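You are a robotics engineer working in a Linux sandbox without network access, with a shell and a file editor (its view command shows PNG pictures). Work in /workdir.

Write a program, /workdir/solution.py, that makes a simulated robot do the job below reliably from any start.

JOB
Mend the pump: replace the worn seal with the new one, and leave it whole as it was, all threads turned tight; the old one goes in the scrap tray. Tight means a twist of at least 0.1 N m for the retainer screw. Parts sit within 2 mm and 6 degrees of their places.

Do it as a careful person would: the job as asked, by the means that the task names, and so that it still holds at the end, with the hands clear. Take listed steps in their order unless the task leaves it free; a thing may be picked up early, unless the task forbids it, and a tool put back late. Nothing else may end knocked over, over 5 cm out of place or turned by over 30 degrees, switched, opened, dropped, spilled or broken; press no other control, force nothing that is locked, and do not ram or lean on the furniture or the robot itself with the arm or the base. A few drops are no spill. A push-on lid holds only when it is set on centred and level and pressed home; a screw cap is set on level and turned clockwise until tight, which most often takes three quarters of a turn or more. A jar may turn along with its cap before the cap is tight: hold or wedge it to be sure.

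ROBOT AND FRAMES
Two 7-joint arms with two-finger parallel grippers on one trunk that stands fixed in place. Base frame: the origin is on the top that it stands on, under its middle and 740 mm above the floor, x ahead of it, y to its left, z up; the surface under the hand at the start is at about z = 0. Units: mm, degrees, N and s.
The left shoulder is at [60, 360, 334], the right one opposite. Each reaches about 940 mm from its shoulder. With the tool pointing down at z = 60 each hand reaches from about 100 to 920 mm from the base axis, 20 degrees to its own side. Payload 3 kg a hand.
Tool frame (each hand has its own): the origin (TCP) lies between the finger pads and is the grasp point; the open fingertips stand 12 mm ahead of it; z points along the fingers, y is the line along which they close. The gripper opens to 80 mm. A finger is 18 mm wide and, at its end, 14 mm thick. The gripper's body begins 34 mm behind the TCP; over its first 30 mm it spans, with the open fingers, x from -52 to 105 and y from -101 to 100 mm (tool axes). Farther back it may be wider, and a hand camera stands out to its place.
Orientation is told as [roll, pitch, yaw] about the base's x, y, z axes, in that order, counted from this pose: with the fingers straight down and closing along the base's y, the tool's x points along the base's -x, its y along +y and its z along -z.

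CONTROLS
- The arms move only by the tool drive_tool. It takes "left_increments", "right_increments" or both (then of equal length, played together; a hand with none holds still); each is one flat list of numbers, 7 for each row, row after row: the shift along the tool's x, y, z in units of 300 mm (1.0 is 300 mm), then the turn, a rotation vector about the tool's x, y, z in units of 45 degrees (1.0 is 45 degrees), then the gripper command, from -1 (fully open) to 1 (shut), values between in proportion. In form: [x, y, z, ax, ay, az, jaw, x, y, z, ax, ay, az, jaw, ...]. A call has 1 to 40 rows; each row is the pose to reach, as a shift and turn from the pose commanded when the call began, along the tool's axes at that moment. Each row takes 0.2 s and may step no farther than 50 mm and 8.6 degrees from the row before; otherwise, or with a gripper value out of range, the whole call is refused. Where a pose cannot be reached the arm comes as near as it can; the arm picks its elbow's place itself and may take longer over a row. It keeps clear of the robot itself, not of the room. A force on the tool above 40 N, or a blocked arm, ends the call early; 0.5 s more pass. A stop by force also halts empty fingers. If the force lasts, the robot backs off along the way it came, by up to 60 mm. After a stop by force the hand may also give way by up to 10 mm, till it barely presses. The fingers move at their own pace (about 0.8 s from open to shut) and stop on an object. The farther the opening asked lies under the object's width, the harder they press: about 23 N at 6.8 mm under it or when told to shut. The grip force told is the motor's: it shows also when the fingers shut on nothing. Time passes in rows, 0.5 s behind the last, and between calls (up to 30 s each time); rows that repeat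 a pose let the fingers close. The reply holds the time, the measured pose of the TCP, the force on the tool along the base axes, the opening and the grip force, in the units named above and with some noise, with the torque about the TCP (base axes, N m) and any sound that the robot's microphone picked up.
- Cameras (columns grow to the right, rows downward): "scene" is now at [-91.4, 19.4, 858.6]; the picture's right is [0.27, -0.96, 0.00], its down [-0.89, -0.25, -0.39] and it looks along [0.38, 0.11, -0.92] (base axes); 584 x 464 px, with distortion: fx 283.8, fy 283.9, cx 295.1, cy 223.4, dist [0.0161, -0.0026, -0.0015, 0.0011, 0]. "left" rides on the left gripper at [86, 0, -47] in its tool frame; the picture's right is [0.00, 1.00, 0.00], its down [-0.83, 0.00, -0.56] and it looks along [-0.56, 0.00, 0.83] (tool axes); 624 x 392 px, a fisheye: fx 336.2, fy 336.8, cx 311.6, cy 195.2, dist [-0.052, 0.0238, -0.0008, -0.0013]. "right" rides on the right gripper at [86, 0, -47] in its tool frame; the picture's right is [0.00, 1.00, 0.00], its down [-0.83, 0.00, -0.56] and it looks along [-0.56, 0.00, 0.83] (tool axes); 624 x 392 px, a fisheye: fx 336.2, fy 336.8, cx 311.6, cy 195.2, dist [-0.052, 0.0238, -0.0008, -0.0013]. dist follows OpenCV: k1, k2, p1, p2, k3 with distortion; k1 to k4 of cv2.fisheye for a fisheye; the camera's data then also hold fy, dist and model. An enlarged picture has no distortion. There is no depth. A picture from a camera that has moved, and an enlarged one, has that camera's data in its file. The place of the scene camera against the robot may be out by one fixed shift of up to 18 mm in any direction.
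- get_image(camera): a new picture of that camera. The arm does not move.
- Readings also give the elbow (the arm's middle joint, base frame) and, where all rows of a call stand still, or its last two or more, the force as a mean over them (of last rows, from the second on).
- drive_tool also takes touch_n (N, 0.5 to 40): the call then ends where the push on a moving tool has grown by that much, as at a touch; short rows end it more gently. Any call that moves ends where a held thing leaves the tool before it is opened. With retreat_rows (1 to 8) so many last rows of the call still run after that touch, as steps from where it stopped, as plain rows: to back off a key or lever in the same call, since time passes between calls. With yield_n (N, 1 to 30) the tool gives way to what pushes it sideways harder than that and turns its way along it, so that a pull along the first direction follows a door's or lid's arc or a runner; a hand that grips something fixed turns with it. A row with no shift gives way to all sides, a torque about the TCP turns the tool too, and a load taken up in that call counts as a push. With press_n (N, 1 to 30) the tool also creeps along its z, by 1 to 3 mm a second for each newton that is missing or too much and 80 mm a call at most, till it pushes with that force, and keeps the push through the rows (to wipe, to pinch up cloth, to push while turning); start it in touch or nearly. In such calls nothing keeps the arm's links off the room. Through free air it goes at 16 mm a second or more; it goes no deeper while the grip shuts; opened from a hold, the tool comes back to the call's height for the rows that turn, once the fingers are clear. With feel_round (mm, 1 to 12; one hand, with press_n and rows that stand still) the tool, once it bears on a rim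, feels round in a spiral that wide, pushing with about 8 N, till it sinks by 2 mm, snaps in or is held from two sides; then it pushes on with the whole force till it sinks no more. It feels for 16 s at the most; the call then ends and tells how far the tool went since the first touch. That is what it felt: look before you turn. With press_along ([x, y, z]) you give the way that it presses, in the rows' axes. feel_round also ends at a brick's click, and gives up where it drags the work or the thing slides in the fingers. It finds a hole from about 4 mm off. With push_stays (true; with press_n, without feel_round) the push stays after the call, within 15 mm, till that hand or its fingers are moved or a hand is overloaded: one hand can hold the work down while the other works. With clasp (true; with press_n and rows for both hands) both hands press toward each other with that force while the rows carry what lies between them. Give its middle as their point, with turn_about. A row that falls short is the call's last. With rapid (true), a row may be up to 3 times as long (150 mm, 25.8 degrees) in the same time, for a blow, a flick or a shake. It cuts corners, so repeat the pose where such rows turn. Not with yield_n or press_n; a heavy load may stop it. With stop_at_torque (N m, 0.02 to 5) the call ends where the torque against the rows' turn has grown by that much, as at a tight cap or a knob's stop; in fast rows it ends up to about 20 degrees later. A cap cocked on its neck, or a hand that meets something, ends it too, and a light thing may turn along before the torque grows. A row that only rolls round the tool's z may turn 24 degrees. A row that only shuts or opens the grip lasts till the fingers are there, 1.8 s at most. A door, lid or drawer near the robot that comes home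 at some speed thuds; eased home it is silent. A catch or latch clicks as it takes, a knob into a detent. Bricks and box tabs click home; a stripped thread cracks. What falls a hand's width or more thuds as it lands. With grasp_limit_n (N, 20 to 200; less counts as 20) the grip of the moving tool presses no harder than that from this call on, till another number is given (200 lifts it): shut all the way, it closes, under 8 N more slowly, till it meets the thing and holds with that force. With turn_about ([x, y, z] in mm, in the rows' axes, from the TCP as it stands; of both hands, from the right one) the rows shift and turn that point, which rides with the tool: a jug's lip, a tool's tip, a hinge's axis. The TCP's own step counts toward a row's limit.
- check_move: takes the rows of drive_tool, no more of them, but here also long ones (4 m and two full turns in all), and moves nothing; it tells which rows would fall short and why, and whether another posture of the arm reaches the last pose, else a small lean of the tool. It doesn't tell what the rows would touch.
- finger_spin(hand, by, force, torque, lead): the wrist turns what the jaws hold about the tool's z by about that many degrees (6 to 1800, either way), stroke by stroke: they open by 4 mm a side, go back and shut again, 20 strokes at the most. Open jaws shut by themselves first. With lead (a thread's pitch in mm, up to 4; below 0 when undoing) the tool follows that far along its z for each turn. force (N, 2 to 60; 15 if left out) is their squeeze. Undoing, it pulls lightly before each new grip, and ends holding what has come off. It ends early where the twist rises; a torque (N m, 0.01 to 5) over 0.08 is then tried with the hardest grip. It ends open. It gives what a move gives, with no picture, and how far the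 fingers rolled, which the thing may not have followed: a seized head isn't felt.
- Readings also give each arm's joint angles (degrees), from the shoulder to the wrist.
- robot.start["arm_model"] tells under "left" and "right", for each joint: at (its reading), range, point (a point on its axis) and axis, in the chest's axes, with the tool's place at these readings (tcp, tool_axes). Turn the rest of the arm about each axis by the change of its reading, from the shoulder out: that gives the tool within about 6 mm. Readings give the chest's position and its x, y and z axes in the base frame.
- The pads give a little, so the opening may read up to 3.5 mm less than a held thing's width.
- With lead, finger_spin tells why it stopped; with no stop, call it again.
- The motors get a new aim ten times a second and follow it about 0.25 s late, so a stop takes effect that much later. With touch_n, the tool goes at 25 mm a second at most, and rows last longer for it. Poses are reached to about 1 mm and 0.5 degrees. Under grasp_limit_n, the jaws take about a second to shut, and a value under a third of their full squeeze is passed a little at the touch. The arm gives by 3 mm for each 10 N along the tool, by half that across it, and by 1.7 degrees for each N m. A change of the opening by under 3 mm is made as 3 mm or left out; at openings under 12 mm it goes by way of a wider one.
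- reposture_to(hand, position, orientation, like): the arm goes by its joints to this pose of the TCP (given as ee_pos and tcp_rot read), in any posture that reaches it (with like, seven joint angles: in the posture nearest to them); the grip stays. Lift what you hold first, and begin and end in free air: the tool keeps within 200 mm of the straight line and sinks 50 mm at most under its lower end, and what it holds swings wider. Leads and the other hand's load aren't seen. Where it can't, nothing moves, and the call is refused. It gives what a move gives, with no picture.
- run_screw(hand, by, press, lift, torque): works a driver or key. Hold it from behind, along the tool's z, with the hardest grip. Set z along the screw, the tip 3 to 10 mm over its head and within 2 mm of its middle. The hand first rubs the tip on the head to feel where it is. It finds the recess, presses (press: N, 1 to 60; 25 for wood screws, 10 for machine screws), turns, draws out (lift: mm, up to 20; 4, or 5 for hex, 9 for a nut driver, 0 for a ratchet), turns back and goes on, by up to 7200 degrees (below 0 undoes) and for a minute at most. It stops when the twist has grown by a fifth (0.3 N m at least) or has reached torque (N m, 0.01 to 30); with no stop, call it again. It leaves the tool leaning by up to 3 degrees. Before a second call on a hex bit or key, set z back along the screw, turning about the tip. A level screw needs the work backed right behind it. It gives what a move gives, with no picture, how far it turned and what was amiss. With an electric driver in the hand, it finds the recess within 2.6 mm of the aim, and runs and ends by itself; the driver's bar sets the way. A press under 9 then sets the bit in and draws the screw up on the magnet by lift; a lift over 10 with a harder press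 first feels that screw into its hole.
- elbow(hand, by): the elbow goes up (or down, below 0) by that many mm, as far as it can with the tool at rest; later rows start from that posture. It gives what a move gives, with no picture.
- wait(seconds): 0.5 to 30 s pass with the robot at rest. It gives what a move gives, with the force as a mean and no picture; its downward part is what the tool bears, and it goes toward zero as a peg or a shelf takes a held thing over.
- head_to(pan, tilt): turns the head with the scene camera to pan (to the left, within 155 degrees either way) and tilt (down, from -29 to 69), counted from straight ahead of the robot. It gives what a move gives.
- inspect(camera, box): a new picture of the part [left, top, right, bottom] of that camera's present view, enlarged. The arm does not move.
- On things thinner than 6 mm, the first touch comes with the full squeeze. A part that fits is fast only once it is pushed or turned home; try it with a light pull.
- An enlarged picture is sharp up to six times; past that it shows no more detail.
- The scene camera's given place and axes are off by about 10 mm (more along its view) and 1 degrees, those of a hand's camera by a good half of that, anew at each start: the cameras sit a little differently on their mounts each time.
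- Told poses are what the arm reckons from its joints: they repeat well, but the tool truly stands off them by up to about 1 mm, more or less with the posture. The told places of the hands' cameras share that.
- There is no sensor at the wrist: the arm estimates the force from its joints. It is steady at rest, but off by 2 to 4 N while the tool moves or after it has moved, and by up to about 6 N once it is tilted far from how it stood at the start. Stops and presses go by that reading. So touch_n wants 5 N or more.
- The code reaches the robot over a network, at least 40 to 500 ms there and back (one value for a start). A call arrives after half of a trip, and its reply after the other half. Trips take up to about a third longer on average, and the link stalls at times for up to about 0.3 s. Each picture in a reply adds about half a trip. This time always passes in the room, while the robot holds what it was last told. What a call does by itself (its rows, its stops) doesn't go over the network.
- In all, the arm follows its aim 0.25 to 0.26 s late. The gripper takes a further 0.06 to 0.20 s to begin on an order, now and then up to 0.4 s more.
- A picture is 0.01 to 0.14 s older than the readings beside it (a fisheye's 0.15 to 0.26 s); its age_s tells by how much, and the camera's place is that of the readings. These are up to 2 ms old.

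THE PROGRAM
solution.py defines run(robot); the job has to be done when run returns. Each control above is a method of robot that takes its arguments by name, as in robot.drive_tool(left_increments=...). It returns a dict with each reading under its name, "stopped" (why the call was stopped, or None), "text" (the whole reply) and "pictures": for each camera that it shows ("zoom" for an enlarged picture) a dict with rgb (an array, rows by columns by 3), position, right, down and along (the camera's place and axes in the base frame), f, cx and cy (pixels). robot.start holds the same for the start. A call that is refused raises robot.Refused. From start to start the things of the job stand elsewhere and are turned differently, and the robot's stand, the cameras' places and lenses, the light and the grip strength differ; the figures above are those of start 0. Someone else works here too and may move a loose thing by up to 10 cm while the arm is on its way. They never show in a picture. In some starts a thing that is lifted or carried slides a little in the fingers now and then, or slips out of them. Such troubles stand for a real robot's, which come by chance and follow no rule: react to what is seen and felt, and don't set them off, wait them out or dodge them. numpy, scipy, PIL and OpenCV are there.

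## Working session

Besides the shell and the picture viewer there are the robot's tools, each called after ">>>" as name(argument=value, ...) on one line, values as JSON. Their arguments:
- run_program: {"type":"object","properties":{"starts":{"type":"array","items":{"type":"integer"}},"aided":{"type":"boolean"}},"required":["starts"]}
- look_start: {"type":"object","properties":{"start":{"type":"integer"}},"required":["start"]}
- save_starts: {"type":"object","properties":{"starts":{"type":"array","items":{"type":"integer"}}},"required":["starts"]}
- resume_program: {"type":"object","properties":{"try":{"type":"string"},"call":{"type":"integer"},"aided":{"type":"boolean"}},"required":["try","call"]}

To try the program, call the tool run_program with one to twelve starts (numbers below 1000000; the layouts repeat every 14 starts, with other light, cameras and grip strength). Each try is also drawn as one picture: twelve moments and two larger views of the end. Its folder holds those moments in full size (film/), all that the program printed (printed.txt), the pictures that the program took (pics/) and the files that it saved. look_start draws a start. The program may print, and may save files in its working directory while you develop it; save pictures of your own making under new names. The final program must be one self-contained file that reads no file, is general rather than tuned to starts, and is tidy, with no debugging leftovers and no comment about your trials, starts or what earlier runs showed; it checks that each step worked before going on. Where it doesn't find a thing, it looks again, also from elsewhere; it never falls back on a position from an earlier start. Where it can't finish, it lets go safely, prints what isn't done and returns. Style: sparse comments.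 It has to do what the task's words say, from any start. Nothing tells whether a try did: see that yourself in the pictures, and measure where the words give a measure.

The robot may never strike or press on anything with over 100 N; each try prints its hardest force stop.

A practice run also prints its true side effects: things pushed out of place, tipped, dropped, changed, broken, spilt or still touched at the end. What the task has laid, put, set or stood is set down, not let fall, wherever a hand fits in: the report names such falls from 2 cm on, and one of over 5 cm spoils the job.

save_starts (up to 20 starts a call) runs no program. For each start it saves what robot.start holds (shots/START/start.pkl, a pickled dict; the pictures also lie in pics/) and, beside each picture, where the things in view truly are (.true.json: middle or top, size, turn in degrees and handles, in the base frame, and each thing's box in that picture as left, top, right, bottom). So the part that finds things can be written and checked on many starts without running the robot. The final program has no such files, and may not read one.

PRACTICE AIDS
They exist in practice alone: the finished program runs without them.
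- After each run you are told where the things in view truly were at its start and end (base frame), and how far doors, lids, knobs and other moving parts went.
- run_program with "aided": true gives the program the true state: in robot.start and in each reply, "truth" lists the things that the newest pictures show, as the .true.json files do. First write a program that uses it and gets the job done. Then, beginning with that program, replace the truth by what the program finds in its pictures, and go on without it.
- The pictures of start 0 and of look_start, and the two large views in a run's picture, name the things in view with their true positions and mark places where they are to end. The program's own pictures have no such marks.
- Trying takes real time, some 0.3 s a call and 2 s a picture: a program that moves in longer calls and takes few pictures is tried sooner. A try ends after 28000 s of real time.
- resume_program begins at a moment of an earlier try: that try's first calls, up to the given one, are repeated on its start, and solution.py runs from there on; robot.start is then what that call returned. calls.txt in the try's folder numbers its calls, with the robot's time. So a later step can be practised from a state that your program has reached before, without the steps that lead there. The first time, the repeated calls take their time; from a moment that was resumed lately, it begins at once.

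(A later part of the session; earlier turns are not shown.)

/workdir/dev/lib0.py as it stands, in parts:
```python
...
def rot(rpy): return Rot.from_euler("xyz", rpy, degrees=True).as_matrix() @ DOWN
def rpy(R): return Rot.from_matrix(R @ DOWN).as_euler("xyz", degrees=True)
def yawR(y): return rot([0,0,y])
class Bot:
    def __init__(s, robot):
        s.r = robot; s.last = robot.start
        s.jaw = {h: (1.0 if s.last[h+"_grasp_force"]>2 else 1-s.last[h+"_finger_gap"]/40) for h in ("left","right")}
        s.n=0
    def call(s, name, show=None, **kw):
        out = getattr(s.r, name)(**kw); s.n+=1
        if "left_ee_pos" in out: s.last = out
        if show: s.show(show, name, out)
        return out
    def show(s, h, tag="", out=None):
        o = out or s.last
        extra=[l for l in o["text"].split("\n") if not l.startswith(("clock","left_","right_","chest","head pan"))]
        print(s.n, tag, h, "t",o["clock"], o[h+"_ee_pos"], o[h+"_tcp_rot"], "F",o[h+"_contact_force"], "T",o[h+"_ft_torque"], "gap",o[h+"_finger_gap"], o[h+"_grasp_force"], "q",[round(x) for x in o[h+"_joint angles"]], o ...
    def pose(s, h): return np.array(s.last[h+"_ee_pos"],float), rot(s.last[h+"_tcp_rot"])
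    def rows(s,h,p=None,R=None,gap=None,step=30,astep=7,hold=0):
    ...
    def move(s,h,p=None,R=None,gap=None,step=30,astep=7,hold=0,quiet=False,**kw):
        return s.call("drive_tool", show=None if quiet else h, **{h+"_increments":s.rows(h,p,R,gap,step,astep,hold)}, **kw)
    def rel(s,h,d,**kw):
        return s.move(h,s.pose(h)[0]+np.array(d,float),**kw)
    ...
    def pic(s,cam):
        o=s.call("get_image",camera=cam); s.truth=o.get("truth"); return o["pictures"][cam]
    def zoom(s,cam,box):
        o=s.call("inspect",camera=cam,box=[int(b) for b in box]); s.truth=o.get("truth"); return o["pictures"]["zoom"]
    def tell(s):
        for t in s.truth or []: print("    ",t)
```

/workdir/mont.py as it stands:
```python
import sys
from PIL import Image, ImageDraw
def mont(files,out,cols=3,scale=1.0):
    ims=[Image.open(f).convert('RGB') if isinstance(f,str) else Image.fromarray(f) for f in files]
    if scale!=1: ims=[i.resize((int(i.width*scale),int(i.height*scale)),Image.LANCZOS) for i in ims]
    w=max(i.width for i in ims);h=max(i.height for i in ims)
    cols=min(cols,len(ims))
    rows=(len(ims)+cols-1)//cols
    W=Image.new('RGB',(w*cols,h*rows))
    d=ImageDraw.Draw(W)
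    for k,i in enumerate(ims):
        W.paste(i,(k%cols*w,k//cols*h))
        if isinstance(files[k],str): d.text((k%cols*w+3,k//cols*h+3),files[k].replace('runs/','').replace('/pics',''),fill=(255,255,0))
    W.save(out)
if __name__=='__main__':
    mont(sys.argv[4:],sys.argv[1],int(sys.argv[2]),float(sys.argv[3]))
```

View /workdir/pics/m.png

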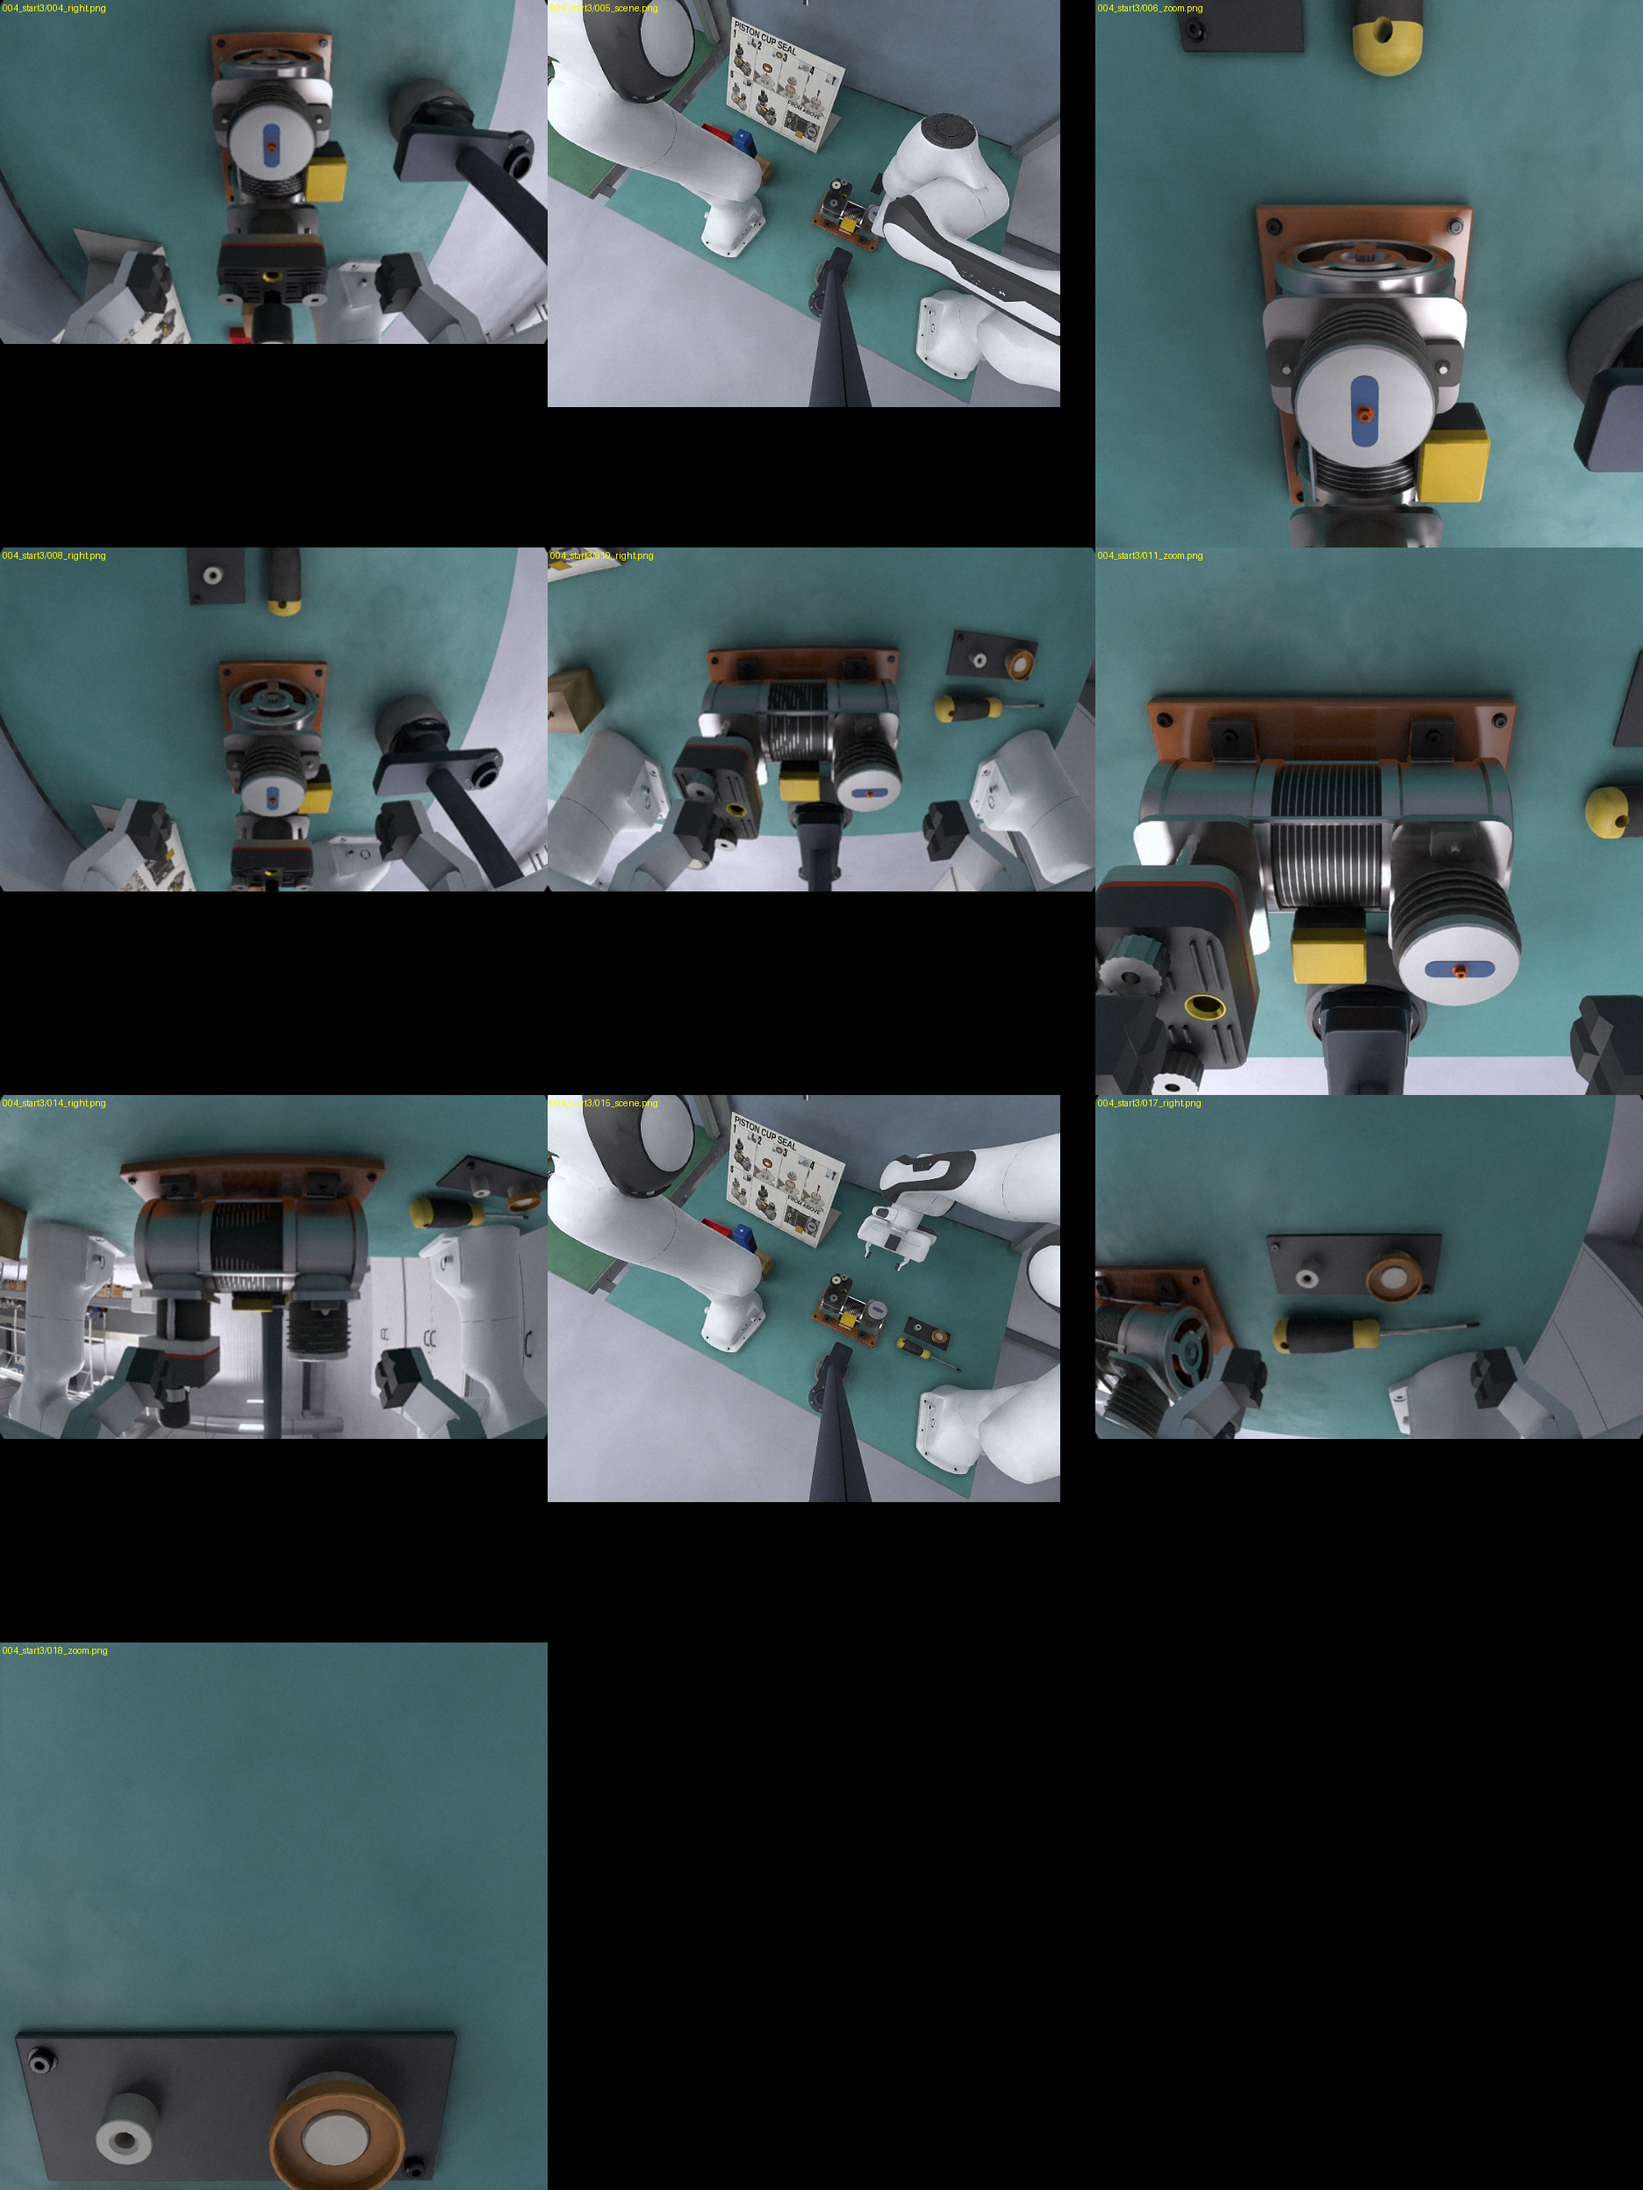

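```bash
cd /workdir && cat >> dev/lib0.py <<'EOF'
def fk(start, h, q, frames=False):
    m=start["arm_model"][h]; R=np.eye(3); t=np.zeros(3); pts=[]
    for a,p,q0,qi in zip(m["axis"],m["point"],m["at"],q):
        p=np.array(p); Ri=Rot.from_rotvec(np.radians(qi-q0)*np.array(a)/np.linalg.norm(a)).as_matrix()
        pts.append(R@p+t+[0,0,334])
        t=t+R@(p-Ri@p); R=R@Ri
    out=R@np.array(m["tcp"])+t+[0,0,334], R@np.array(m["tool_axes"]).T
    return (out+(np.array(pts),)) if frames else out
def goq(b,h,q):
    p,R=fk(b.r.start,h,q)
    return b.call("reposture_to",show=h,hand=h,position=[float(x) for x in p],orientation=[float(x) for x in rpy(R)],like=[float(x) for x in q])
EOF
cat > dev/e2.py <<'EOF'
import re
def run(robot):
    b=Bot(robot)
    b.zoom("right",[100,260,220,370]); b.zoom("right",[410,260,530,370])
    b.move("right",[400,-150,380],yawR(90))
    b.move("right",[300,100,380],yawR(180))
    for q in ([-10,-60,0,60,0,90,0],[-45,-60,0,60,0,90,0],[-100,0,0,100,0,80,0],[-160,0,0,100,0,80,0],[-160,45,0,60,0,75,0]):
        try: goq(b,"left",q)
        except robot.Refused as e: print("refused",e); continue
        b.move("right",[290,390,330],yawR(180))
        for pos in ([211,390,200],[211,340,200],[199,333,200]):
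            res=[]
            for y in range(105,260,15):
                t=b.call("check_move",right_increments=b.rows("right",pos,yawR(y),step=500,astep=170))["text"]
                m=re.search(r"short by ([\d.]+) mm",t)
                res.append(f"{y}:"+("ok" if "every row" in t else m.group(1)+("*" if "another post" in t else "")))
            print(q,pos," ".join(res))
        b.move("right",[300,100,380],yawR(180))
EOF
cat dev/lib0.py dev/e2.py > solution.py
```

```text
(no output)
```

>>> run_program(starts=[5], aided=true)

```text
start 5: the program ran to its end; ended at 73 s after 149 calls; force stops 0; side effects: none; picture: runs/005_start5/film.png
truly, at the start (base frame, mm): new seal middle [250.0, -260.0, 20.0], turned -90.0 degrees; finned cylinder middle [190.0, -40.0, 134.0], turned -90.0 degrees; scrap tray top [250.0, 600.0, 4.0], turned -180.0 degrees; cup seal leaflet middle [574.0, 384.0, 133.0], turned -91.0 degrees; electric cross screwdriver middle [211.0, 390.0, 159.0], turned -90.0 degrees; way bar (green end pushed in: it drives in; red: o middle [216.0, 390.0, 108.0], slid to -5.0 (shut -5.0, open 5.0); electric cross screwdriver shaft middle [210.0, 390.0, 55.0], turned to -0.0 degrees (shut 0.0, open 360.0)
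truly, at the end (base frame, mm): new seal middle [250.0, -260.0, 20.0], turned -90.0 degrees; finned cylinder middle [190.0, -40.0, 134.0], turned -90.0 degrees; scrap tray top [250.0, 600.0, 4.0], turned -180.0 degrees; returned twin pump middle [181.0, 20.0, 120.0], turned -90.0 degrees; electric cross screwdriver middle [211.0, 390.0, 159.0], turned -90.0 degrees; way bar (green end pushed in: it drives in; red: o middle [216.0, 390.0, 108.0], slid to -5.0 (shut -5.0, open 5.0); electric cross screwdriver shaft middle [210.0, 390.0, 55.0], turned to -0.0 degrees (shut 0.0, open 360.0)
truly, parts that move: way bar (green end pushed in: it drives in; red: o slides from -5 (shut) to 5 (open) mm: -5 at the start, -5 to -5 on the way, -5 at the end; electric cross screwdriver shaft turns from 0 (shut) to 360 (open) degrees: -0 at the start, -0 to -0 on the way, -0 at the end
.05, -0.07] gap 79.9 0.0 q [51, -7, 11, 119, 2, 68, -119] None ["right joints allow a turn about the tool's z of: [240.0, -90.0]"] []
77 reposture_to left t 45.0 [-469.7, 551.5, 457.5] [0.0, 0.0, 159.8] F [1.0, -0.4, 0.4] T [-0.12, 0.32, 0.06] gap 79.9 0.0 q [-117, 0, -43, 100, 0, 80, 0] None [] []
78 drive_tool right t 47.9 [289.9, 383.9, 331.7] [-0.2, 0.2, 180.0] F [1.6, -2.8, -0.3] T [0.2, 0.1, -0.08] gap 79.9 0.2 q [69, 60, 14, 25, -12, 95, -105] None ['right hand out of reach, approached as far as the arm can: row 10 (row 10: the arm is stretched; short by 6.0 mm and 0.0 degrees)', "right joints allow a turn about the tool's z of: [60.0, -50.0]"] []
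[-160, 0, 0, 100, 0, 80, 0] [211, 390, 200] 105:102.0 120:102.0 135:102.0 150:96.0 165:96.0 180:95.0 195:96.0 210:96.0 225:94.0 240:95.0 255:97.0
[-160, 0, 0, 100, 0, 80, 0] [211, 340, 200] 105:89.0 120:87.0 135:89.0 150:82.0 165:86.0 180:89.0 195:89.0 210:81.0 225:87.0 240:97.0 255:106.0
[-160, 0, 0, 100, 0, 80, 0] [199, 333, 200] 105:103.0 120:101.0 135:98.0 150:98.0 165:101.0 180:104.0 195:115.0 210:114.0 225:94.0 240:112.0 255:110.0
112 drive_tool right t 58.0 [300.2, 99.1, 379.9] [0.0, 0.1, -179.9] F [1.5, 0.3, 0.9] T [-0.12, 0.15, -0.04] gap 79.9 0.0 q [49, -7, 13, 119, 2, 68, -119] None ["right joints allow a turn about the tool's z of: [240.0, -90.0]"] []
113 reposture_to left t 60.3 [-656.0, 620.5, 271.9] [-0.1, -0.1, 160.1] F [-0.6, -1.2, 0.8] T [0.14, 0.11, 0.14] gap 79.9 0.0 q [-158, 45, -3, 60, 2, 75, -1] None [] []
114 drive_tool right t 63.2 [290.2, 382.8, 331.3] [-0.3, -0.3, 180.0] F [1.1, -2.9, 1.9] T [0.27, 0.04, -0.08] gap 79.9 0.1 q [70, 62, 12, 22, -10, 96, -106] None ['right hand out of reach, approached as far as the arm can: row 10 (row 10: the arm is stretched; short by 7.0 mm and 0.0 degrees)', "right joints allow a turn about the tool's z of: [230.0, -100.0]"] []
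[-160, 45, 0, 60, 0, 75, 0] [211, 390, 200] 105:22.0 120:5.0 135:3.0 150:ok 165:ok 180:ok 195:ok 210:16.0 225:27.0 240:38.0 255:47.0
[-160, 45, 0, 60, 0, 75, 0] [211, 340, 200] 105:13.0 120:ok 135:ok 150:ok 165:ok 180:ok 195:ok 210:ok 225:15.0 240:27.0 255:31.0
[-160, 45, 0, 60, 0, 75, 0] [199, 333, 200] 105:23.0 120:12.0 135:ok 150:ok 165:ok 180:ok 195:ok 210:17.0 225:33.0 240:44.0 255:52.0
148 drive_tool right t 73.3 [299.8, 99.8, 381.4] [0.0, 0.1, 180.0] F [-0.3, -0.2, -1.3] T [-0.12, 0.03, -0.13] gap 79.9 0.0 q [50, -7, 12, 119, 1, 68, -119] None ["right joints allow a turn about the tool's z of: [240.0, -90.0]"] []
```

```bash
cd /workdir && grep -v "drive_tool" runs/005_start5/printed.txt | cut -c1-200; python3 mont.py pics/m.png 3 0.8 runs/005_start5/pics/00[12]_zoom.png runs/005_start5/film/10*.png
```

```text
5 reposture_to left t 10.4 [-46.7, 341.1, 1035.8] [58.0, -90.0, -48.0] F [1.1, -0.6, 4.5] T [0.36, 0.52, -0.13] gap 79.9 0.1 q [43, -43, 41, 55, -76, 113, 24] None [] []
[-10, -60, 0, 60, 0, 90, 0] [211, 390, 200] 105:44.0 120:50.0 135:53.0 150:50.0 165:49.0 180:52.0 195:52.0 210:44.0 225:56.0 240:69.0 255:79.0
[-10, -60, 0, 60, 0, 90, 0] [211, 340, 200] 105:13.0 120:ok 135:ok 150:ok 165:ok 180:16.0 195:37.0 210:54.0 225:68.0 240:80.0 255:88.0
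[-10, -60, 0, 60, 0, 90, 0] [199, 333, 200] 105:32.0 120:35.0 135:ok 150:34.0 165:34.0 180:31.0 195:49.0 210:66.0 225:80.0 240:89.0 255:97.0
refused it found no way there; nothing moved
41 reposture_to left t 29.3 [-38.2, 914.0, 457.8] [0.1, -0.1, 100.3] F [1.5, -0.9, 1.6] T [-0.02, 0.39, 0.11] gap 79.9 0.0 q [-93, 0, -7, 100, 0, 80, 0] None [] []
[-100, 0, 0, 100, 0, 80, 0] [211, 390, 200] 105:105.0 120:121.0 135:120.0 150:120.0 165:120.0 180:120.0 195:120.0 210:120.0 225:118.0 240:119.0 255:117.0
[-100, 0, 0, 100, 0, 80, 0] [211, 340, 200] 105:117.0 120:119.0 135:118.0 150:118.0 165:118.0 180:118.0 195:117.0 210:117.0 225:114.0 240:117.0 255:117.0
[-100, 0, 0, 100, 0, 80, 0] [199, 333, 200] 105:128.0 120:126.0 135:128.0 150:124.0 165:124.0 180:123.0 195:124.0 210:124.0 225:125.0 240:126.0 255:126.0
77 reposture_to left t 45.0 [-469.7, 551.5, 457.5] [0.0, 0.0, 159.8] F [1.0, -0.4, 0.4] T [-0.12, 0.32, 0.06] gap 79.9 0.0 q [-117, 0, -43, 100, 0, 80, 0] None [] []
[-160, 0, 0, 100, 0, 80, 0] [211, 390, 200] 105:102.0 120:102.0 135:102.0 150:96.0 165:96.0 180:95.0 195:96.0 210:96.0 225:94.0 240:95.0 255:97.0
[-160, 0, 0, 100, 0, 80, 0] [211, 340, 200] 105:89.0 120:87.0 135:89.0 150:82.0 165:86.0 180:89.0 195:89.0 210:81.0 225:87.0 240:97.0 255:106.0
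[-160, 0, 0, 100, 0, 80, 0] [199, 333, 200] 105:103.0 120:101.0 135:98.0 150:98.0 165:101.0 180:104.0 195:115.0 210:114.0 225:94.0 240:112.0 255:110.0
113 reposture_to left t 60.3 [-656.0, 620.5, 271.9] [-0.1, -0.1, 160.1] F [-0.6, -1.2, 0.8] T [0.14, 0.11, 0.14] gap 79.9 0.0 q [-158, 45, -3, 60, 2, 75, -1] None [] []
[-160, 45, 0, 60, 0, 75, 0] [211, 390, 200] 105:22.0 120:5.0 135:3.0 150:ok 165:ok 180:ok 195:ok 210:16.0 225:27.0 240:38.0 255:47.0
[-160, 45, 0, 60, 0, 75, 0] [211, 340, 200] 105:13.0 120:ok 135:ok 150:ok 165:ok 180:ok 195:ok 210:ok 225:15.0 240:27.0 255:31.0
[-160, 45, 0, 60, 0, 75, 0] [199, 333, 200] 105:23.0 120:12.0 135:ok 150:ok 165:ok 180:ok 195:ok 210:17.0 225:33.0 240:44.0 255:52.0
```

View /workdir/pics/m.png

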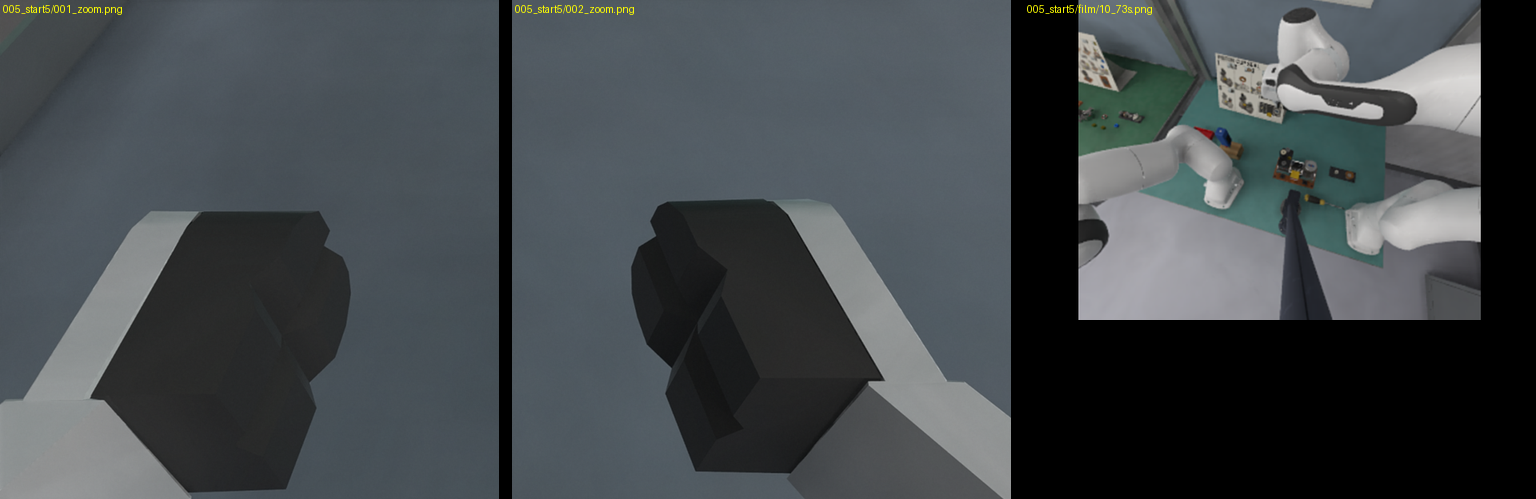

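```bash
cd /workdir && python3 - <<'EOF'
s=open('dev/lib0.py').read()
s=s.replace('''("clock","left_","right_","chest","head pan"))]''','''("clock","left_","right_","chest","head pan")) and "joints allow" not in l]''').replace(''', extra, list(o.get("pictures",{})))''',''', extra)''')
s+='''
def fine(b,h,p,R,**kw):
    b.move(h,p,R,hold=1,quiet=True,**kw); return b.move(h,p,R,hold=1)
def project(pic,P):
    P=np.atleast_2d(np.array(P,float)); A=np.array([pic["right"],pic["down"],pic["along"]])
    c=(P-pic["position"])@A.T
    if pic.get("model")=="fisheye":
        r=np.hypot(c[:,0],c[:,1]); t=np.arctan2(r,c[:,2]); k=pic["dist"]
        s=t*(1+k[0]*t**2+k[1]*t**4+k[2]*t**6+k[3]*t**8)/np.maximum(r,1e-9); xy=c[:,:2]*s[:,None]
    else: xy=c[:,:2]/c[:,2:]
    return xy*[pic["f"],pic.get("fy",pic["f"])]+[pic["cx"],pic["cy"]]
def handcam(b,h):
    p,R=b.pose(h)
    return dict(position=p+R@[86,0,-47],right=R@[0,1,0],down=R@[-.8275,0,-.5615],along=R@[-.5615,0,.8275],f=336.2,cx=311.6,cy=195.2,model="fisheye",dist=[-0.052,0.0238,-0.0008,-0.0013])
def zoomat(b,h,P,rad):
    c=handcam(b,h); u,v=project(c,P)[0]; r=max(52,min(195,336*rad/np.linalg.norm(np.array(P)-c["position"])))
    u=np.clip(u,r,624-r); v=np.clip(v,r,392-r)
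    return b.zoom(h,[u-r,v-r,u+r,v+r])
'''
open('dev/lib0.py','w').write(s)
EOF
cat > dev/e3.py <<'EOF'
def run(robot):
    b=Bot(robot)
    b.move("right",[450,-500,400],yawR(0))
    b.move("left",[400,100,380],yawR(-120))
    R=yawR(-240)
    b.move("left",[190,-40,280],R)
    fine(b,"left",[190,-40,185],R)
    b.pic("left")
    fine(b,"left",[190,-40,141],R,step=10)
    b.pic("left")
    b.move("left",gap=0,grasp_limit_n=40)
    b.pic("left")
    for k in range(3): b.rel("left",[0,0,5],step=2,hold=2)
    b.rel("left",[0,0,45],step=4,hold=2)
    b.pic("left"); b.tell()
    b.move("left",[380,-230,200],R)
    b.move("left",[380,-230,45],R)
    b.move("left",[380,-230,25],R,step=2,touch_n=6)
    b.move("left",gap=80)
    b.pic("left")
    b.rel("left",[0,0,100]); b.pic("left")
    b.rel("left",[0,0,100])
    fine(b,"left",[190,-40,220],R)
    zoomat(b,"left",[190,-40,125],50); b.tell()
    fine(b,"left",[190,-40,165],R)
    zoomat(b,"left",[190,-40,125],30)
    b.move("left",[280,-90,220],R)
    fine(b,"left",[270,-80,120],rot([0,-25,-210]))
    b.pic("left");zoomat(b,"left",[190,-40,125],30)
    b.move("left",[280,-90,260],R)
    b.pic("scene"); b.tell()
EOF
cat dev/lib0.py dev/e3.py > solution.py
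```

```text
(no output)
```

>>> run_program(starts=[5], aided=true)

```text
start 5: the program ran to its end; ended at 56 s after 37 calls; force stops 0; side effects: none; picture: runs/006_start5/film.png
truly, at the start (base frame, mm): new seal middle [250.0, -260.0, 20.0], turned -90.0 degrees; finned cylinder middle [190.0, -40.0, 134.0], turned -90.0 degrees; scrap tray top [250.0, 600.0, 4.0], turned -180.0 degrees; cup seal leaflet middle [574.0, 384.0, 133.0], turned -91.0 degrees; electric cross screwdriver middle [211.0, 390.0, 159.0], turned -90.0 degrees; way bar (green end pushed in: it drives in; red: o middle [216.0, 390.0, 108.0], slid to -5.0 (shut -5.0, open 5.0); electric cross screwdriver shaft middle [210.0, 390.0, 55.0], turned to -0.0 degrees (shut 0.0, open 360.0)
truly, at the end (base frame, mm): new seal middle [250.0, -260.0, 20.0], turned -90.0 degrees; seal retainer middle [190.0, -40.0, 139.0], turned -90.0 degrees; finned cylinder middle [381.0, -230.0, 24.0], turned -90.0 degrees; retainer screw middle [190.0, -40.0, 137.0], turned -90.0 degrees; worn seal middle [190.0, -40.0, 134.0], turned -90.0 degrees; scrap tray top [250.0, 600.0, 4.0], turned -180.0 degrees; returned twin pump middle [181.0, 20.0, 120.0], turned -90.0 degrees; cross screwdriver middle [74.0, -158.0, 15.0], turned -90.0 degrees
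truly, parts that move: way bar (green end pushed in: it drives in; red: o slides from -5 (shut) to 5 (open) mm: -5 at the start, -5 to -5 on the way, -5 at the end; electric cross screwdriver shaft turns from 0 (shut) to 360 (open) degrees: -0 at the start, -0 to -0 on the way, -0 at the end
centre': [190.0, -40.0, 137.0], 'size': [11.0, 11.0, 26.0], 'yaw': -90.0, 'tilt': 0, 'foot_top_z': [124.0, 150.0]}
     {'name': 'worn seal', 'centre': [190.0, -40.0, 134.0], 'size': [43.0, 43.0, 8.0], 'yaw': -90.0, 'tilt': 0, 'foot_top_z': [130.0, 138.0]}
     {'name': 'scrap tray', 'top': [250.0, 600.0, 4.0], 'size': [78.0, 108.0], 'yaw': -180.0}
     {'name': 'returned twin pump', 'centre': [181.0, 20.0, 120.0], 'size': [188.0, 106.0, 215.0], 'yaw': -90.0, 'tilt': 0, 'foot_top_z': [12.0, 227.0]}
     {'name': 'cross screwdriver', 'centre': [74.0, -158.0, 15.0], 'size': [204.0, 34.0, 31.0], 'yaw': -90.0, 'tilt': 0, 'foot_top_z': [0.0, 31.0], 'handles': [[74.0, -101.0, 15.0]]}
     {'name': 'electric cross screwdriver', 'centre': [211.0, 390.0, 159.0], 'size': [42.0, 42.0, 134.0], 'yaw': -90.0, 'tilt': 0, 'foot_top_z': [92.0, 226.0]}
29 drive_tool left t 47.9 [190.4, -40.3, 165.1] [0.1, -0.1, 119.8] F [-0.5, -1.1, 0.8] T [0.05, 0.0, 0.3] gap 79.7 0.0 q [60, -4, 12, 152, 2, 32, -170] None []
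31 drive_tool left t 49.9 [279.9, -89.1, 221.1] [-0.2, 0.4, 120.2] F [0.6, 0.0, -1.0] T [-0.23, 0.09, 0.18] gap 79.7 0.0 q [56, 1, 8, 136, 0, 43, -176] None []
33 drive_tool left t 53.1 [270.3, -79.6, 119.9] [0.2, -25.1, 150.0] F [-2.2, -1.7, -1.3] T [0.06, 0.02, 0.07] gap 79.7 0.1 q [57, 20, 4, 123, 13, 59, -158] None []
36 drive_tool left t 55.7 [279.3, -90.2, 260.4] [-0.2, 0.1, 119.5] F [-0.5, -0.4, -0.7] T [-0.01, 0.17, 0.14] gap 79.7 0.1 q [58, -3, 7, 133, 0, 50, -176] None []
     {'name': 'new seal', 'centre': [250.0, -260.0, 20.0], 'size': [43.0, 43.0, 8.0], 'yaw': -90.0, 'tilt': 0, 'foot_top_z': [16.0, 24.0]}
     {'name': 'seal retainer', 'centre': [190.0, -40.0, 139.0], 'size': [39.0, 39.0, 15.0], 'yaw': -90.0, 'tilt': 0, 'foot_top_z': [131.0, 146.0]}
     {'name': 'retainer screw', 'centre': [190.0, -40.0, 137.0], 'size': [11.0, 11.0, 26.0], 'yaw': -90.0, 'tilt': 0, 'foot_top_z': [124.0, 150.0]}
     {'name': 'worn seal', 'centre': [190.0, -40.0, 134.0], 'size': [43.0, 43.0, 8.0], 'yaw': -90.0, 'tilt': 0, 'foot_top_z': [130.0, 138.0]}
     {'name': 'scrap tray', 'top': [250.0, 600.0, 4.0], 'size': [78.0, 108.0], 'yaw': -180.0}
     {'name': 'returned twin pump', 'centre': [181.0, 20.0, 120.0], 'size': [188.0, 106.0, 215.0], 'yaw': -90.0, 'tilt': 0, 'foot_top_z': [12.0, 227.0]}
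     {'name': 'cross screwdriver', 'centre': [74.0, -158.0, 15.0], 'size': [204.0, 34.0, 31.0], 'yaw': -90.0, 'tilt': 0, 'foot_top_z': [0.0, 31.0], 'handles': [[74.0, -101.0, 15.0]]}
```

```bash
cd /workdir; cat > last.sh <<'EOF'
#!/bin/bash
# usage: last.sh cols scale [first]
d=$(ls -d /workdir/runs/* | tail -1); d=${d#/workdir/}
cd /workdir; python3 mont.py pics/m.png ${1:-3} ${2:-0.8} $(ls $d/pics/*.png | grep -v 000_ | tail -n ${3:-100})
echo $d
EOF
chmod +x last.sh; ./last.sh 4 0.7; grep -v "^   " runs/006*/printed.txt | cut -c1-220
```

```text
runs/006_start5
1 drive_tool right t 3.2 [450.0, -500.6, 399.7] [0.0, -0.1, 0.0] F [0.4, 2.8, -0.1] T [-0.37, 0.13, 0.04] gap 79.9 0.0 q [-1, -27, -16, 135, -8, 71, -13] None []
2 drive_tool left t 7.5 [400.4, 100.4, 379.8] [0.0, 0.1, -120.2] F [0.2, 0.2, 0.4] T [-0.04, 0.09, 0.15] gap 79.9 0.1 q [33, -23, 4, 135, 1, 68, -84] None []
3 drive_tool left t 11.8 [190.2, -41.0, 281.1] [-0.1, -0.1, 120.0] F [2.2, 0.1, 0.0] T [0.14, 0.5, 0.03] gap 79.9 0.0 q [66, -18, 6, 146, 2, 52, -170] None []
5 drive_tool left t 14.7 [190.2, -39.4, 184.8] [0.1, 0.2, 120.2] F [1.1, -0.6, -0.7] T [-0.13, 0.21, 0.04] gap 79.9 0.1 q [65, -7, 7, 152, 2, 35, -169] None []
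8 drive_tool left t 17.9 [190.1, -39.5, 140.6] [0.0, -0.5, 120.2] F [-0.1, -0.6, 0.2] T [-0.16, -0.04, 0.32] gap 79.9 0.0 q [65, 0, 7, 152, 0, 28, -168] None []
10 drive_tool left t 20.1 [189.5, -39.8, 140.6] [-0.1, -0.5, 120.2] F [0.1, -1.1, 0.4] T [-0.05, 0.02, 0.29] gap 56.9 43.8 q [65, 0, 7, 152, 0, 28, -168] None []
12 drive_tool left t 22.0 [189.4, -39.6, 145.5] [-0.1, -0.5, 120.2] F [-0.6, -1.1, -1.8] T [-0.13, -0.03, 0.15] gap 56.9 43.8 q [65, -1, 7, 152, 0, 29, -168] None []
13 drive_tool left t 23.8 [189.7, -40.0, 150.8] [-0.1, -0.5, 120.2] F [1.1, 1.3, -2.4] T [-0.34, 0.23, 0.09] gap 56.9 43.8 q [65, -2, 7, 152, 0, 30, -168] None []
14 drive_tool left t 25.4 [189.6, -40.3, 155.7] [-0.1, -0.5, 120.2] F [0.4, -0.1, -2.7] T [-0.04, 0.19, 0.06] gap 56.9 44.3 q [65, -2, 7, 152, 1, 31, -168] None []
15 drive_tool left t 29.0 [189.5, -39.4, 200.7] [-0.1, -0.5, 120.2] F [0.6, 0.2, -1.7] T [-0.17, 0.08, 0.2] gap 56.9 44.2 q [65, -9, 8, 151, 2, 39, -169] None []
17 drive_tool left t 31.8 [379.8, -230.4, 200.9] [-0.1, 0.2, 120.1] F [-0.3, 0.3, -1.1] T [-0.27, 0.0, 0.19] gap 56.9 44.1 q [60, 29, 2, 98, -2, 53, -177] None []
18 drive_tool left t 33.7 [380.1, -231.1, 45.9] [-0.1, 0.3, 120.1] F [0.2, -0.4, -0.8] T [-0.11, 0.13, 0.08] gap 56.9 44.3 q [60, 44, 2, 97, -2, 38, -177] None []
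19 drive_tool left t 36.5 [380.0, -229.4, 30.7] [0.2, 0.0, 119.7] F [0.5, -0.4, 0.3] T [0.03, 0.19, 0.04] gap 56.9 44.1 q [59, 46, 2, 97, -2, 37, -178] stopped in row 11 (left hand): the force on the tool changed by as m
20 drive_tool left t 37.6 [380.0, -229.4, 30.6] [0.2, 0.0, 119.7] F [0.7, -0.4, -0.1] T [-0.03, 0.14, 0.02] gap 79.7 0.0 q [59, 46, 2, 97, -2, 37, -178] None []
22 drive_tool left t 39.5 [379.9, -229.1, 129.9] [0.2, 0.0, 119.7] F [1.5, -0.6, -0.2] T [-0.1, 0.13, 0.03] gap 79.7 0.0 q [58, 35, 4, 99, -3, 46, -177] None []
24 drive_tool left t 41.4 [380.2, -229.6, 231.0] [0.2, 0.0, 119.8] F [0.1, -1.3, 0.5] T [-0.02, 0.17, 0.14] gap 79.7 0.0 q [58, 27, 4, 96, -2, 57, -178] None []
26 drive_tool left t 45.2 [189.4, -40.3, 219.8] [0.0, -0.2, 120.3] F [0.6, -0.1, -0.3] T [-0.02, 0.03, 0.06] gap 79.7 0.1 q [61, -12, 11, 150, 4, 42, -170] None []
29 drive_tool left t 47.9 [190.4, -40.3, 165.1] [0.1, -0.1, 119.8] F [-0.5, -1.1, 0.8] T [0.05, 0.0, 0.3] gap 79.7 0.0 q [60, -4, 12, 152, 2, 32, -170] None []
31 drive_tool left t 49.9 [279.9, -89.1, 221.1] [-0.2, 0.4, 120.2] F [0.6, 0.0, -1.0] T [-0.23, 0.09, 0.18] gap 79.7 0.0 q [56, 1, 8, 136, 0, 43, -176] None []
33 drive_tool left t 53.1 [270.3, -79.6, 119.9] [0.2, -25.1, 150.0] F [-2.2, -1.7, -1.3] T [0.06, 0.02, 0.07] gap 79.7 0.1 q [57, 20, 4, 123, 13, 59, -158] None []
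36 drive_tool left t 55.7 [279.3, -90.2, 260.4] [-0.2, 0.1, 119.5] F [-0.5, -0.4, -0.7] T [-0.01, 0.17, 0.14] gap 79.7 0.1 q [58, -3, 7, 133, 0, 50, -176] None []
```

View /workdir/pics/m.png

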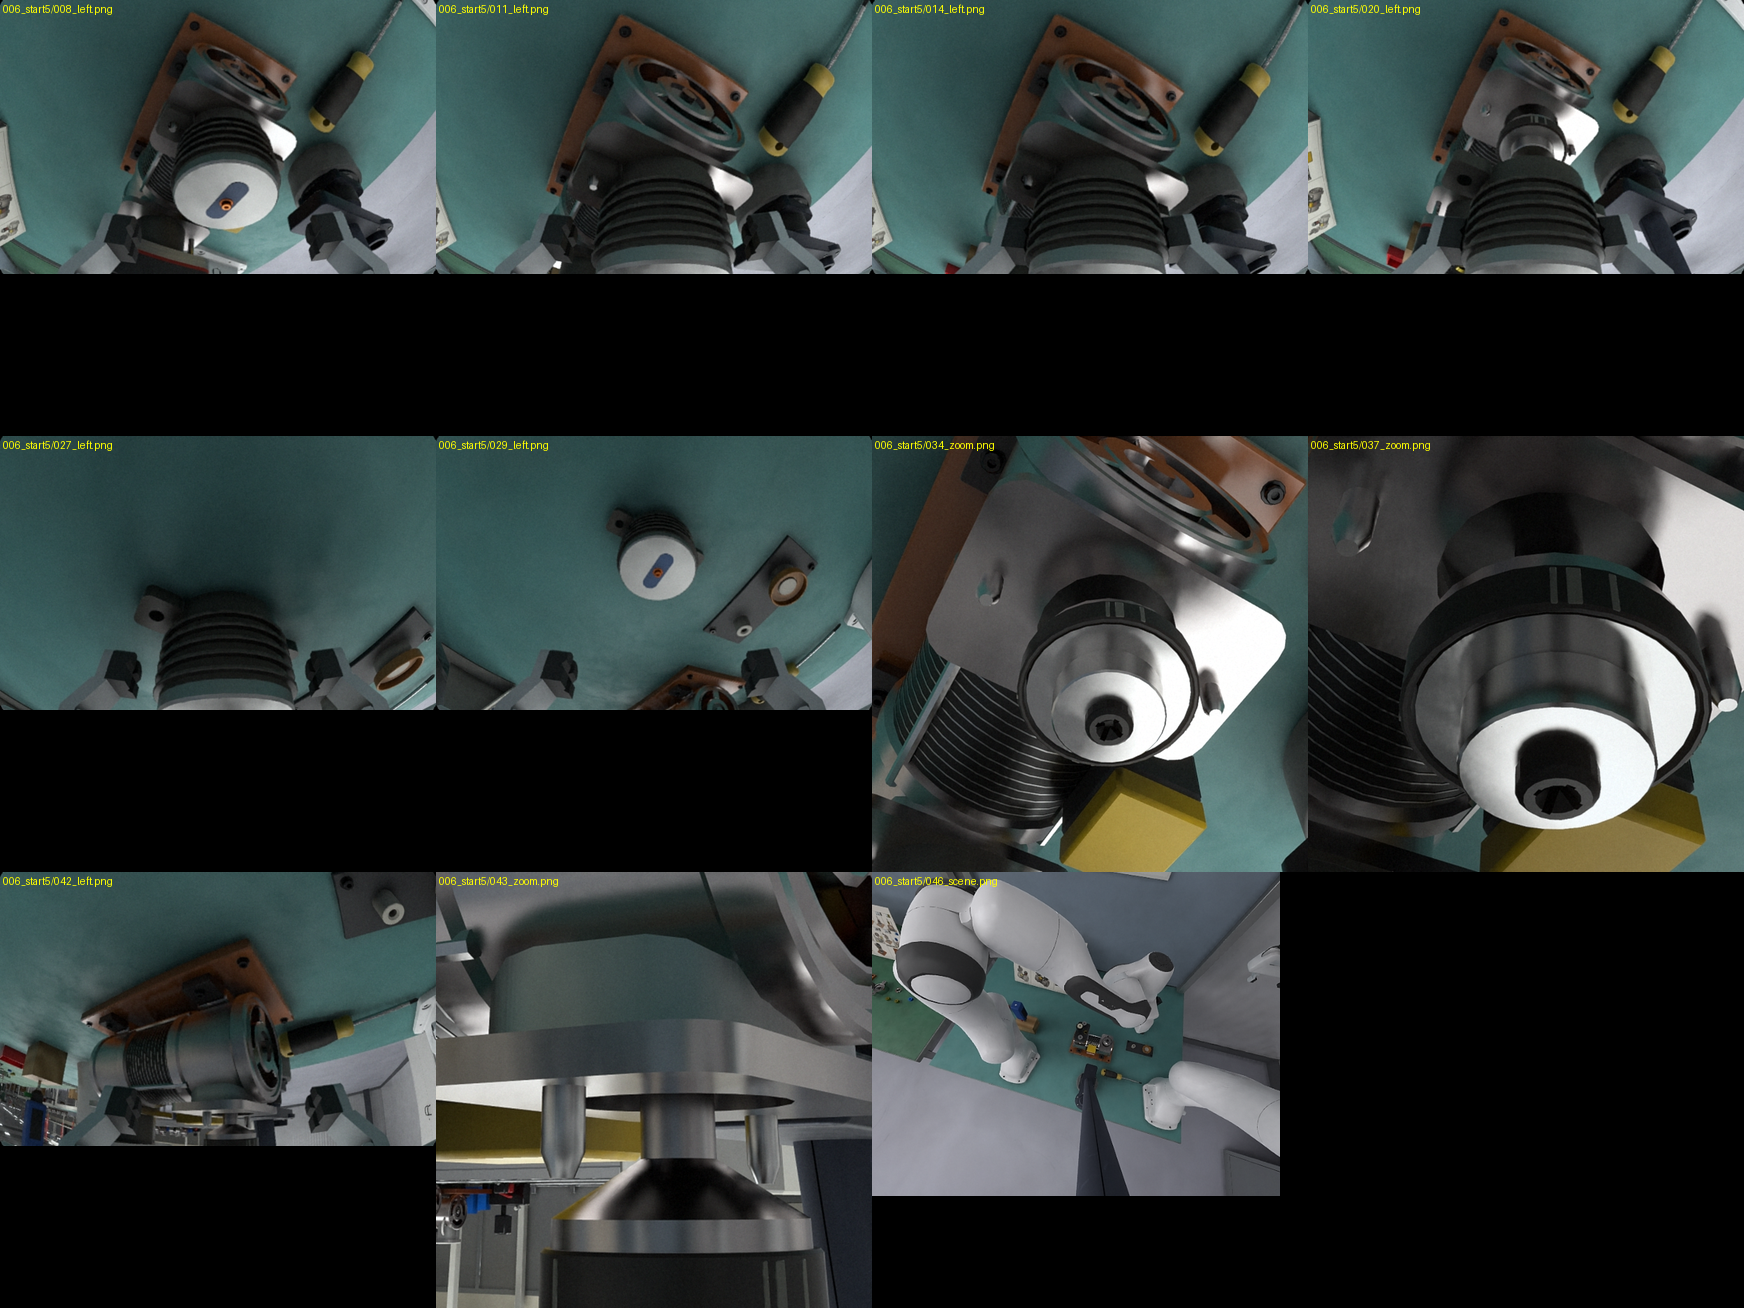

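```bash
cd /workdir && cat >> dev/lib0.py <<'EOF'
def path(b,h,poses,step=45,astep=8,**kw):
    p0,R0=b.pose(h); seq=[]; p,R=p0,R0
    for q,S in poses:
        q=np.array(q,float); w=Rot.from_matrix(R.T@S).as_rotvec()
        n=int(max(1,np.ceil(np.linalg.norm(q-p)/step),np.ceil(np.degrees(np.linalg.norm(w))/astep)))
        seq+=[(p+(q-p)*k/n,R@Rot.from_rotvec(w*k/n).as_matrix()) for k in range(1,n+1)]; p,R=q,S
    while seq:
        p0,R0=b.pose(h); rows=[]
        while seq and len(rows)<280:
            w=np.degrees(Rot.from_matrix(R0.T@seq[0][1]).as_rotvec())
            if np.linalg.norm(w)>165: break
            rows+=list(R0.T@(seq.pop(0)[0]-p0)/300)+list(w/45)+[b.jaw[h]]
        o=b.call("drive_tool",show=h,**{h+"_increments":[float(x) for x in rows]},**kw)
    return o
def polar(az,r,z): return [60+r*np.cos(np.radians(az)),360+r*np.sin(np.radians(az)),z]
EOF
sed -i 's/        for t in s.truth or \[\]: print("    ",t)/        for t in s.truth or []:\n            if not t["name"].startswith(("cup","scrap","returned","cross")): print("    ",t["name"][:32],[t.get(k) for k in ("centre","yaw","tilt","now") if k in t])/' dev/lib0.py
sed -i 's/else 1-s.last\[h+"_finger_gap"\]\/40)/else max(-1,1-s.last[h+"_finger_gap"]\/40))/' dev/lib0.py
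cat > dev/e4.py <<'EOF'
def run(robot):
    b=Bot(robot)
    path(b,"left",[(polar(-60,500,380),yawR(120))]+[(polar(a,470,380),yawR(120+(a+60)*0.6)) for a in range(-45,150,15)]+[(polar(160,750,300),yawR(250))])
    R=yawR(180)
    path(b,"right",[([400,-150,380],yawR(90)),([280,100,350],R),([211,300,300],R),([211,390,290],R)])
    b.pic("right"); zoomat(b,"right",[211,390,226],50)
    fine(b,"right",[211,390,250],R)
    b.pic("right")
    fine(b,"right",[211,390,200],R,step=10)
    b.pic("right")
    b.move("right",gap=0,grasp_limit_n=200)
    b.rel("right",[0,0,80],step=6)
    b.pic("right"); b.tell()
    path(b,"right",[([230,300,300],R),([220,220,450],R),([190,-40,450],R)])
    p,R1=b.pose("right")
    zoomat(b,"right",p+R1@[0,0,190],30); zoomat(b,"right",p+R1@[0,0,110],50)
    fine(b,"right",[190.5,-40,352],R)
    zoomat(b,"right",[190,-40,150],30); b.tell()
    b.call("run_screw",show="right",hand="right",by=-3600,press=12,lift=4)
    zoomat(b,"right",[190,-40,150],30); b.tell()
EOF
cat dev/lib0.py dev/e4.py > solution.py
```

```text
(no output)
```

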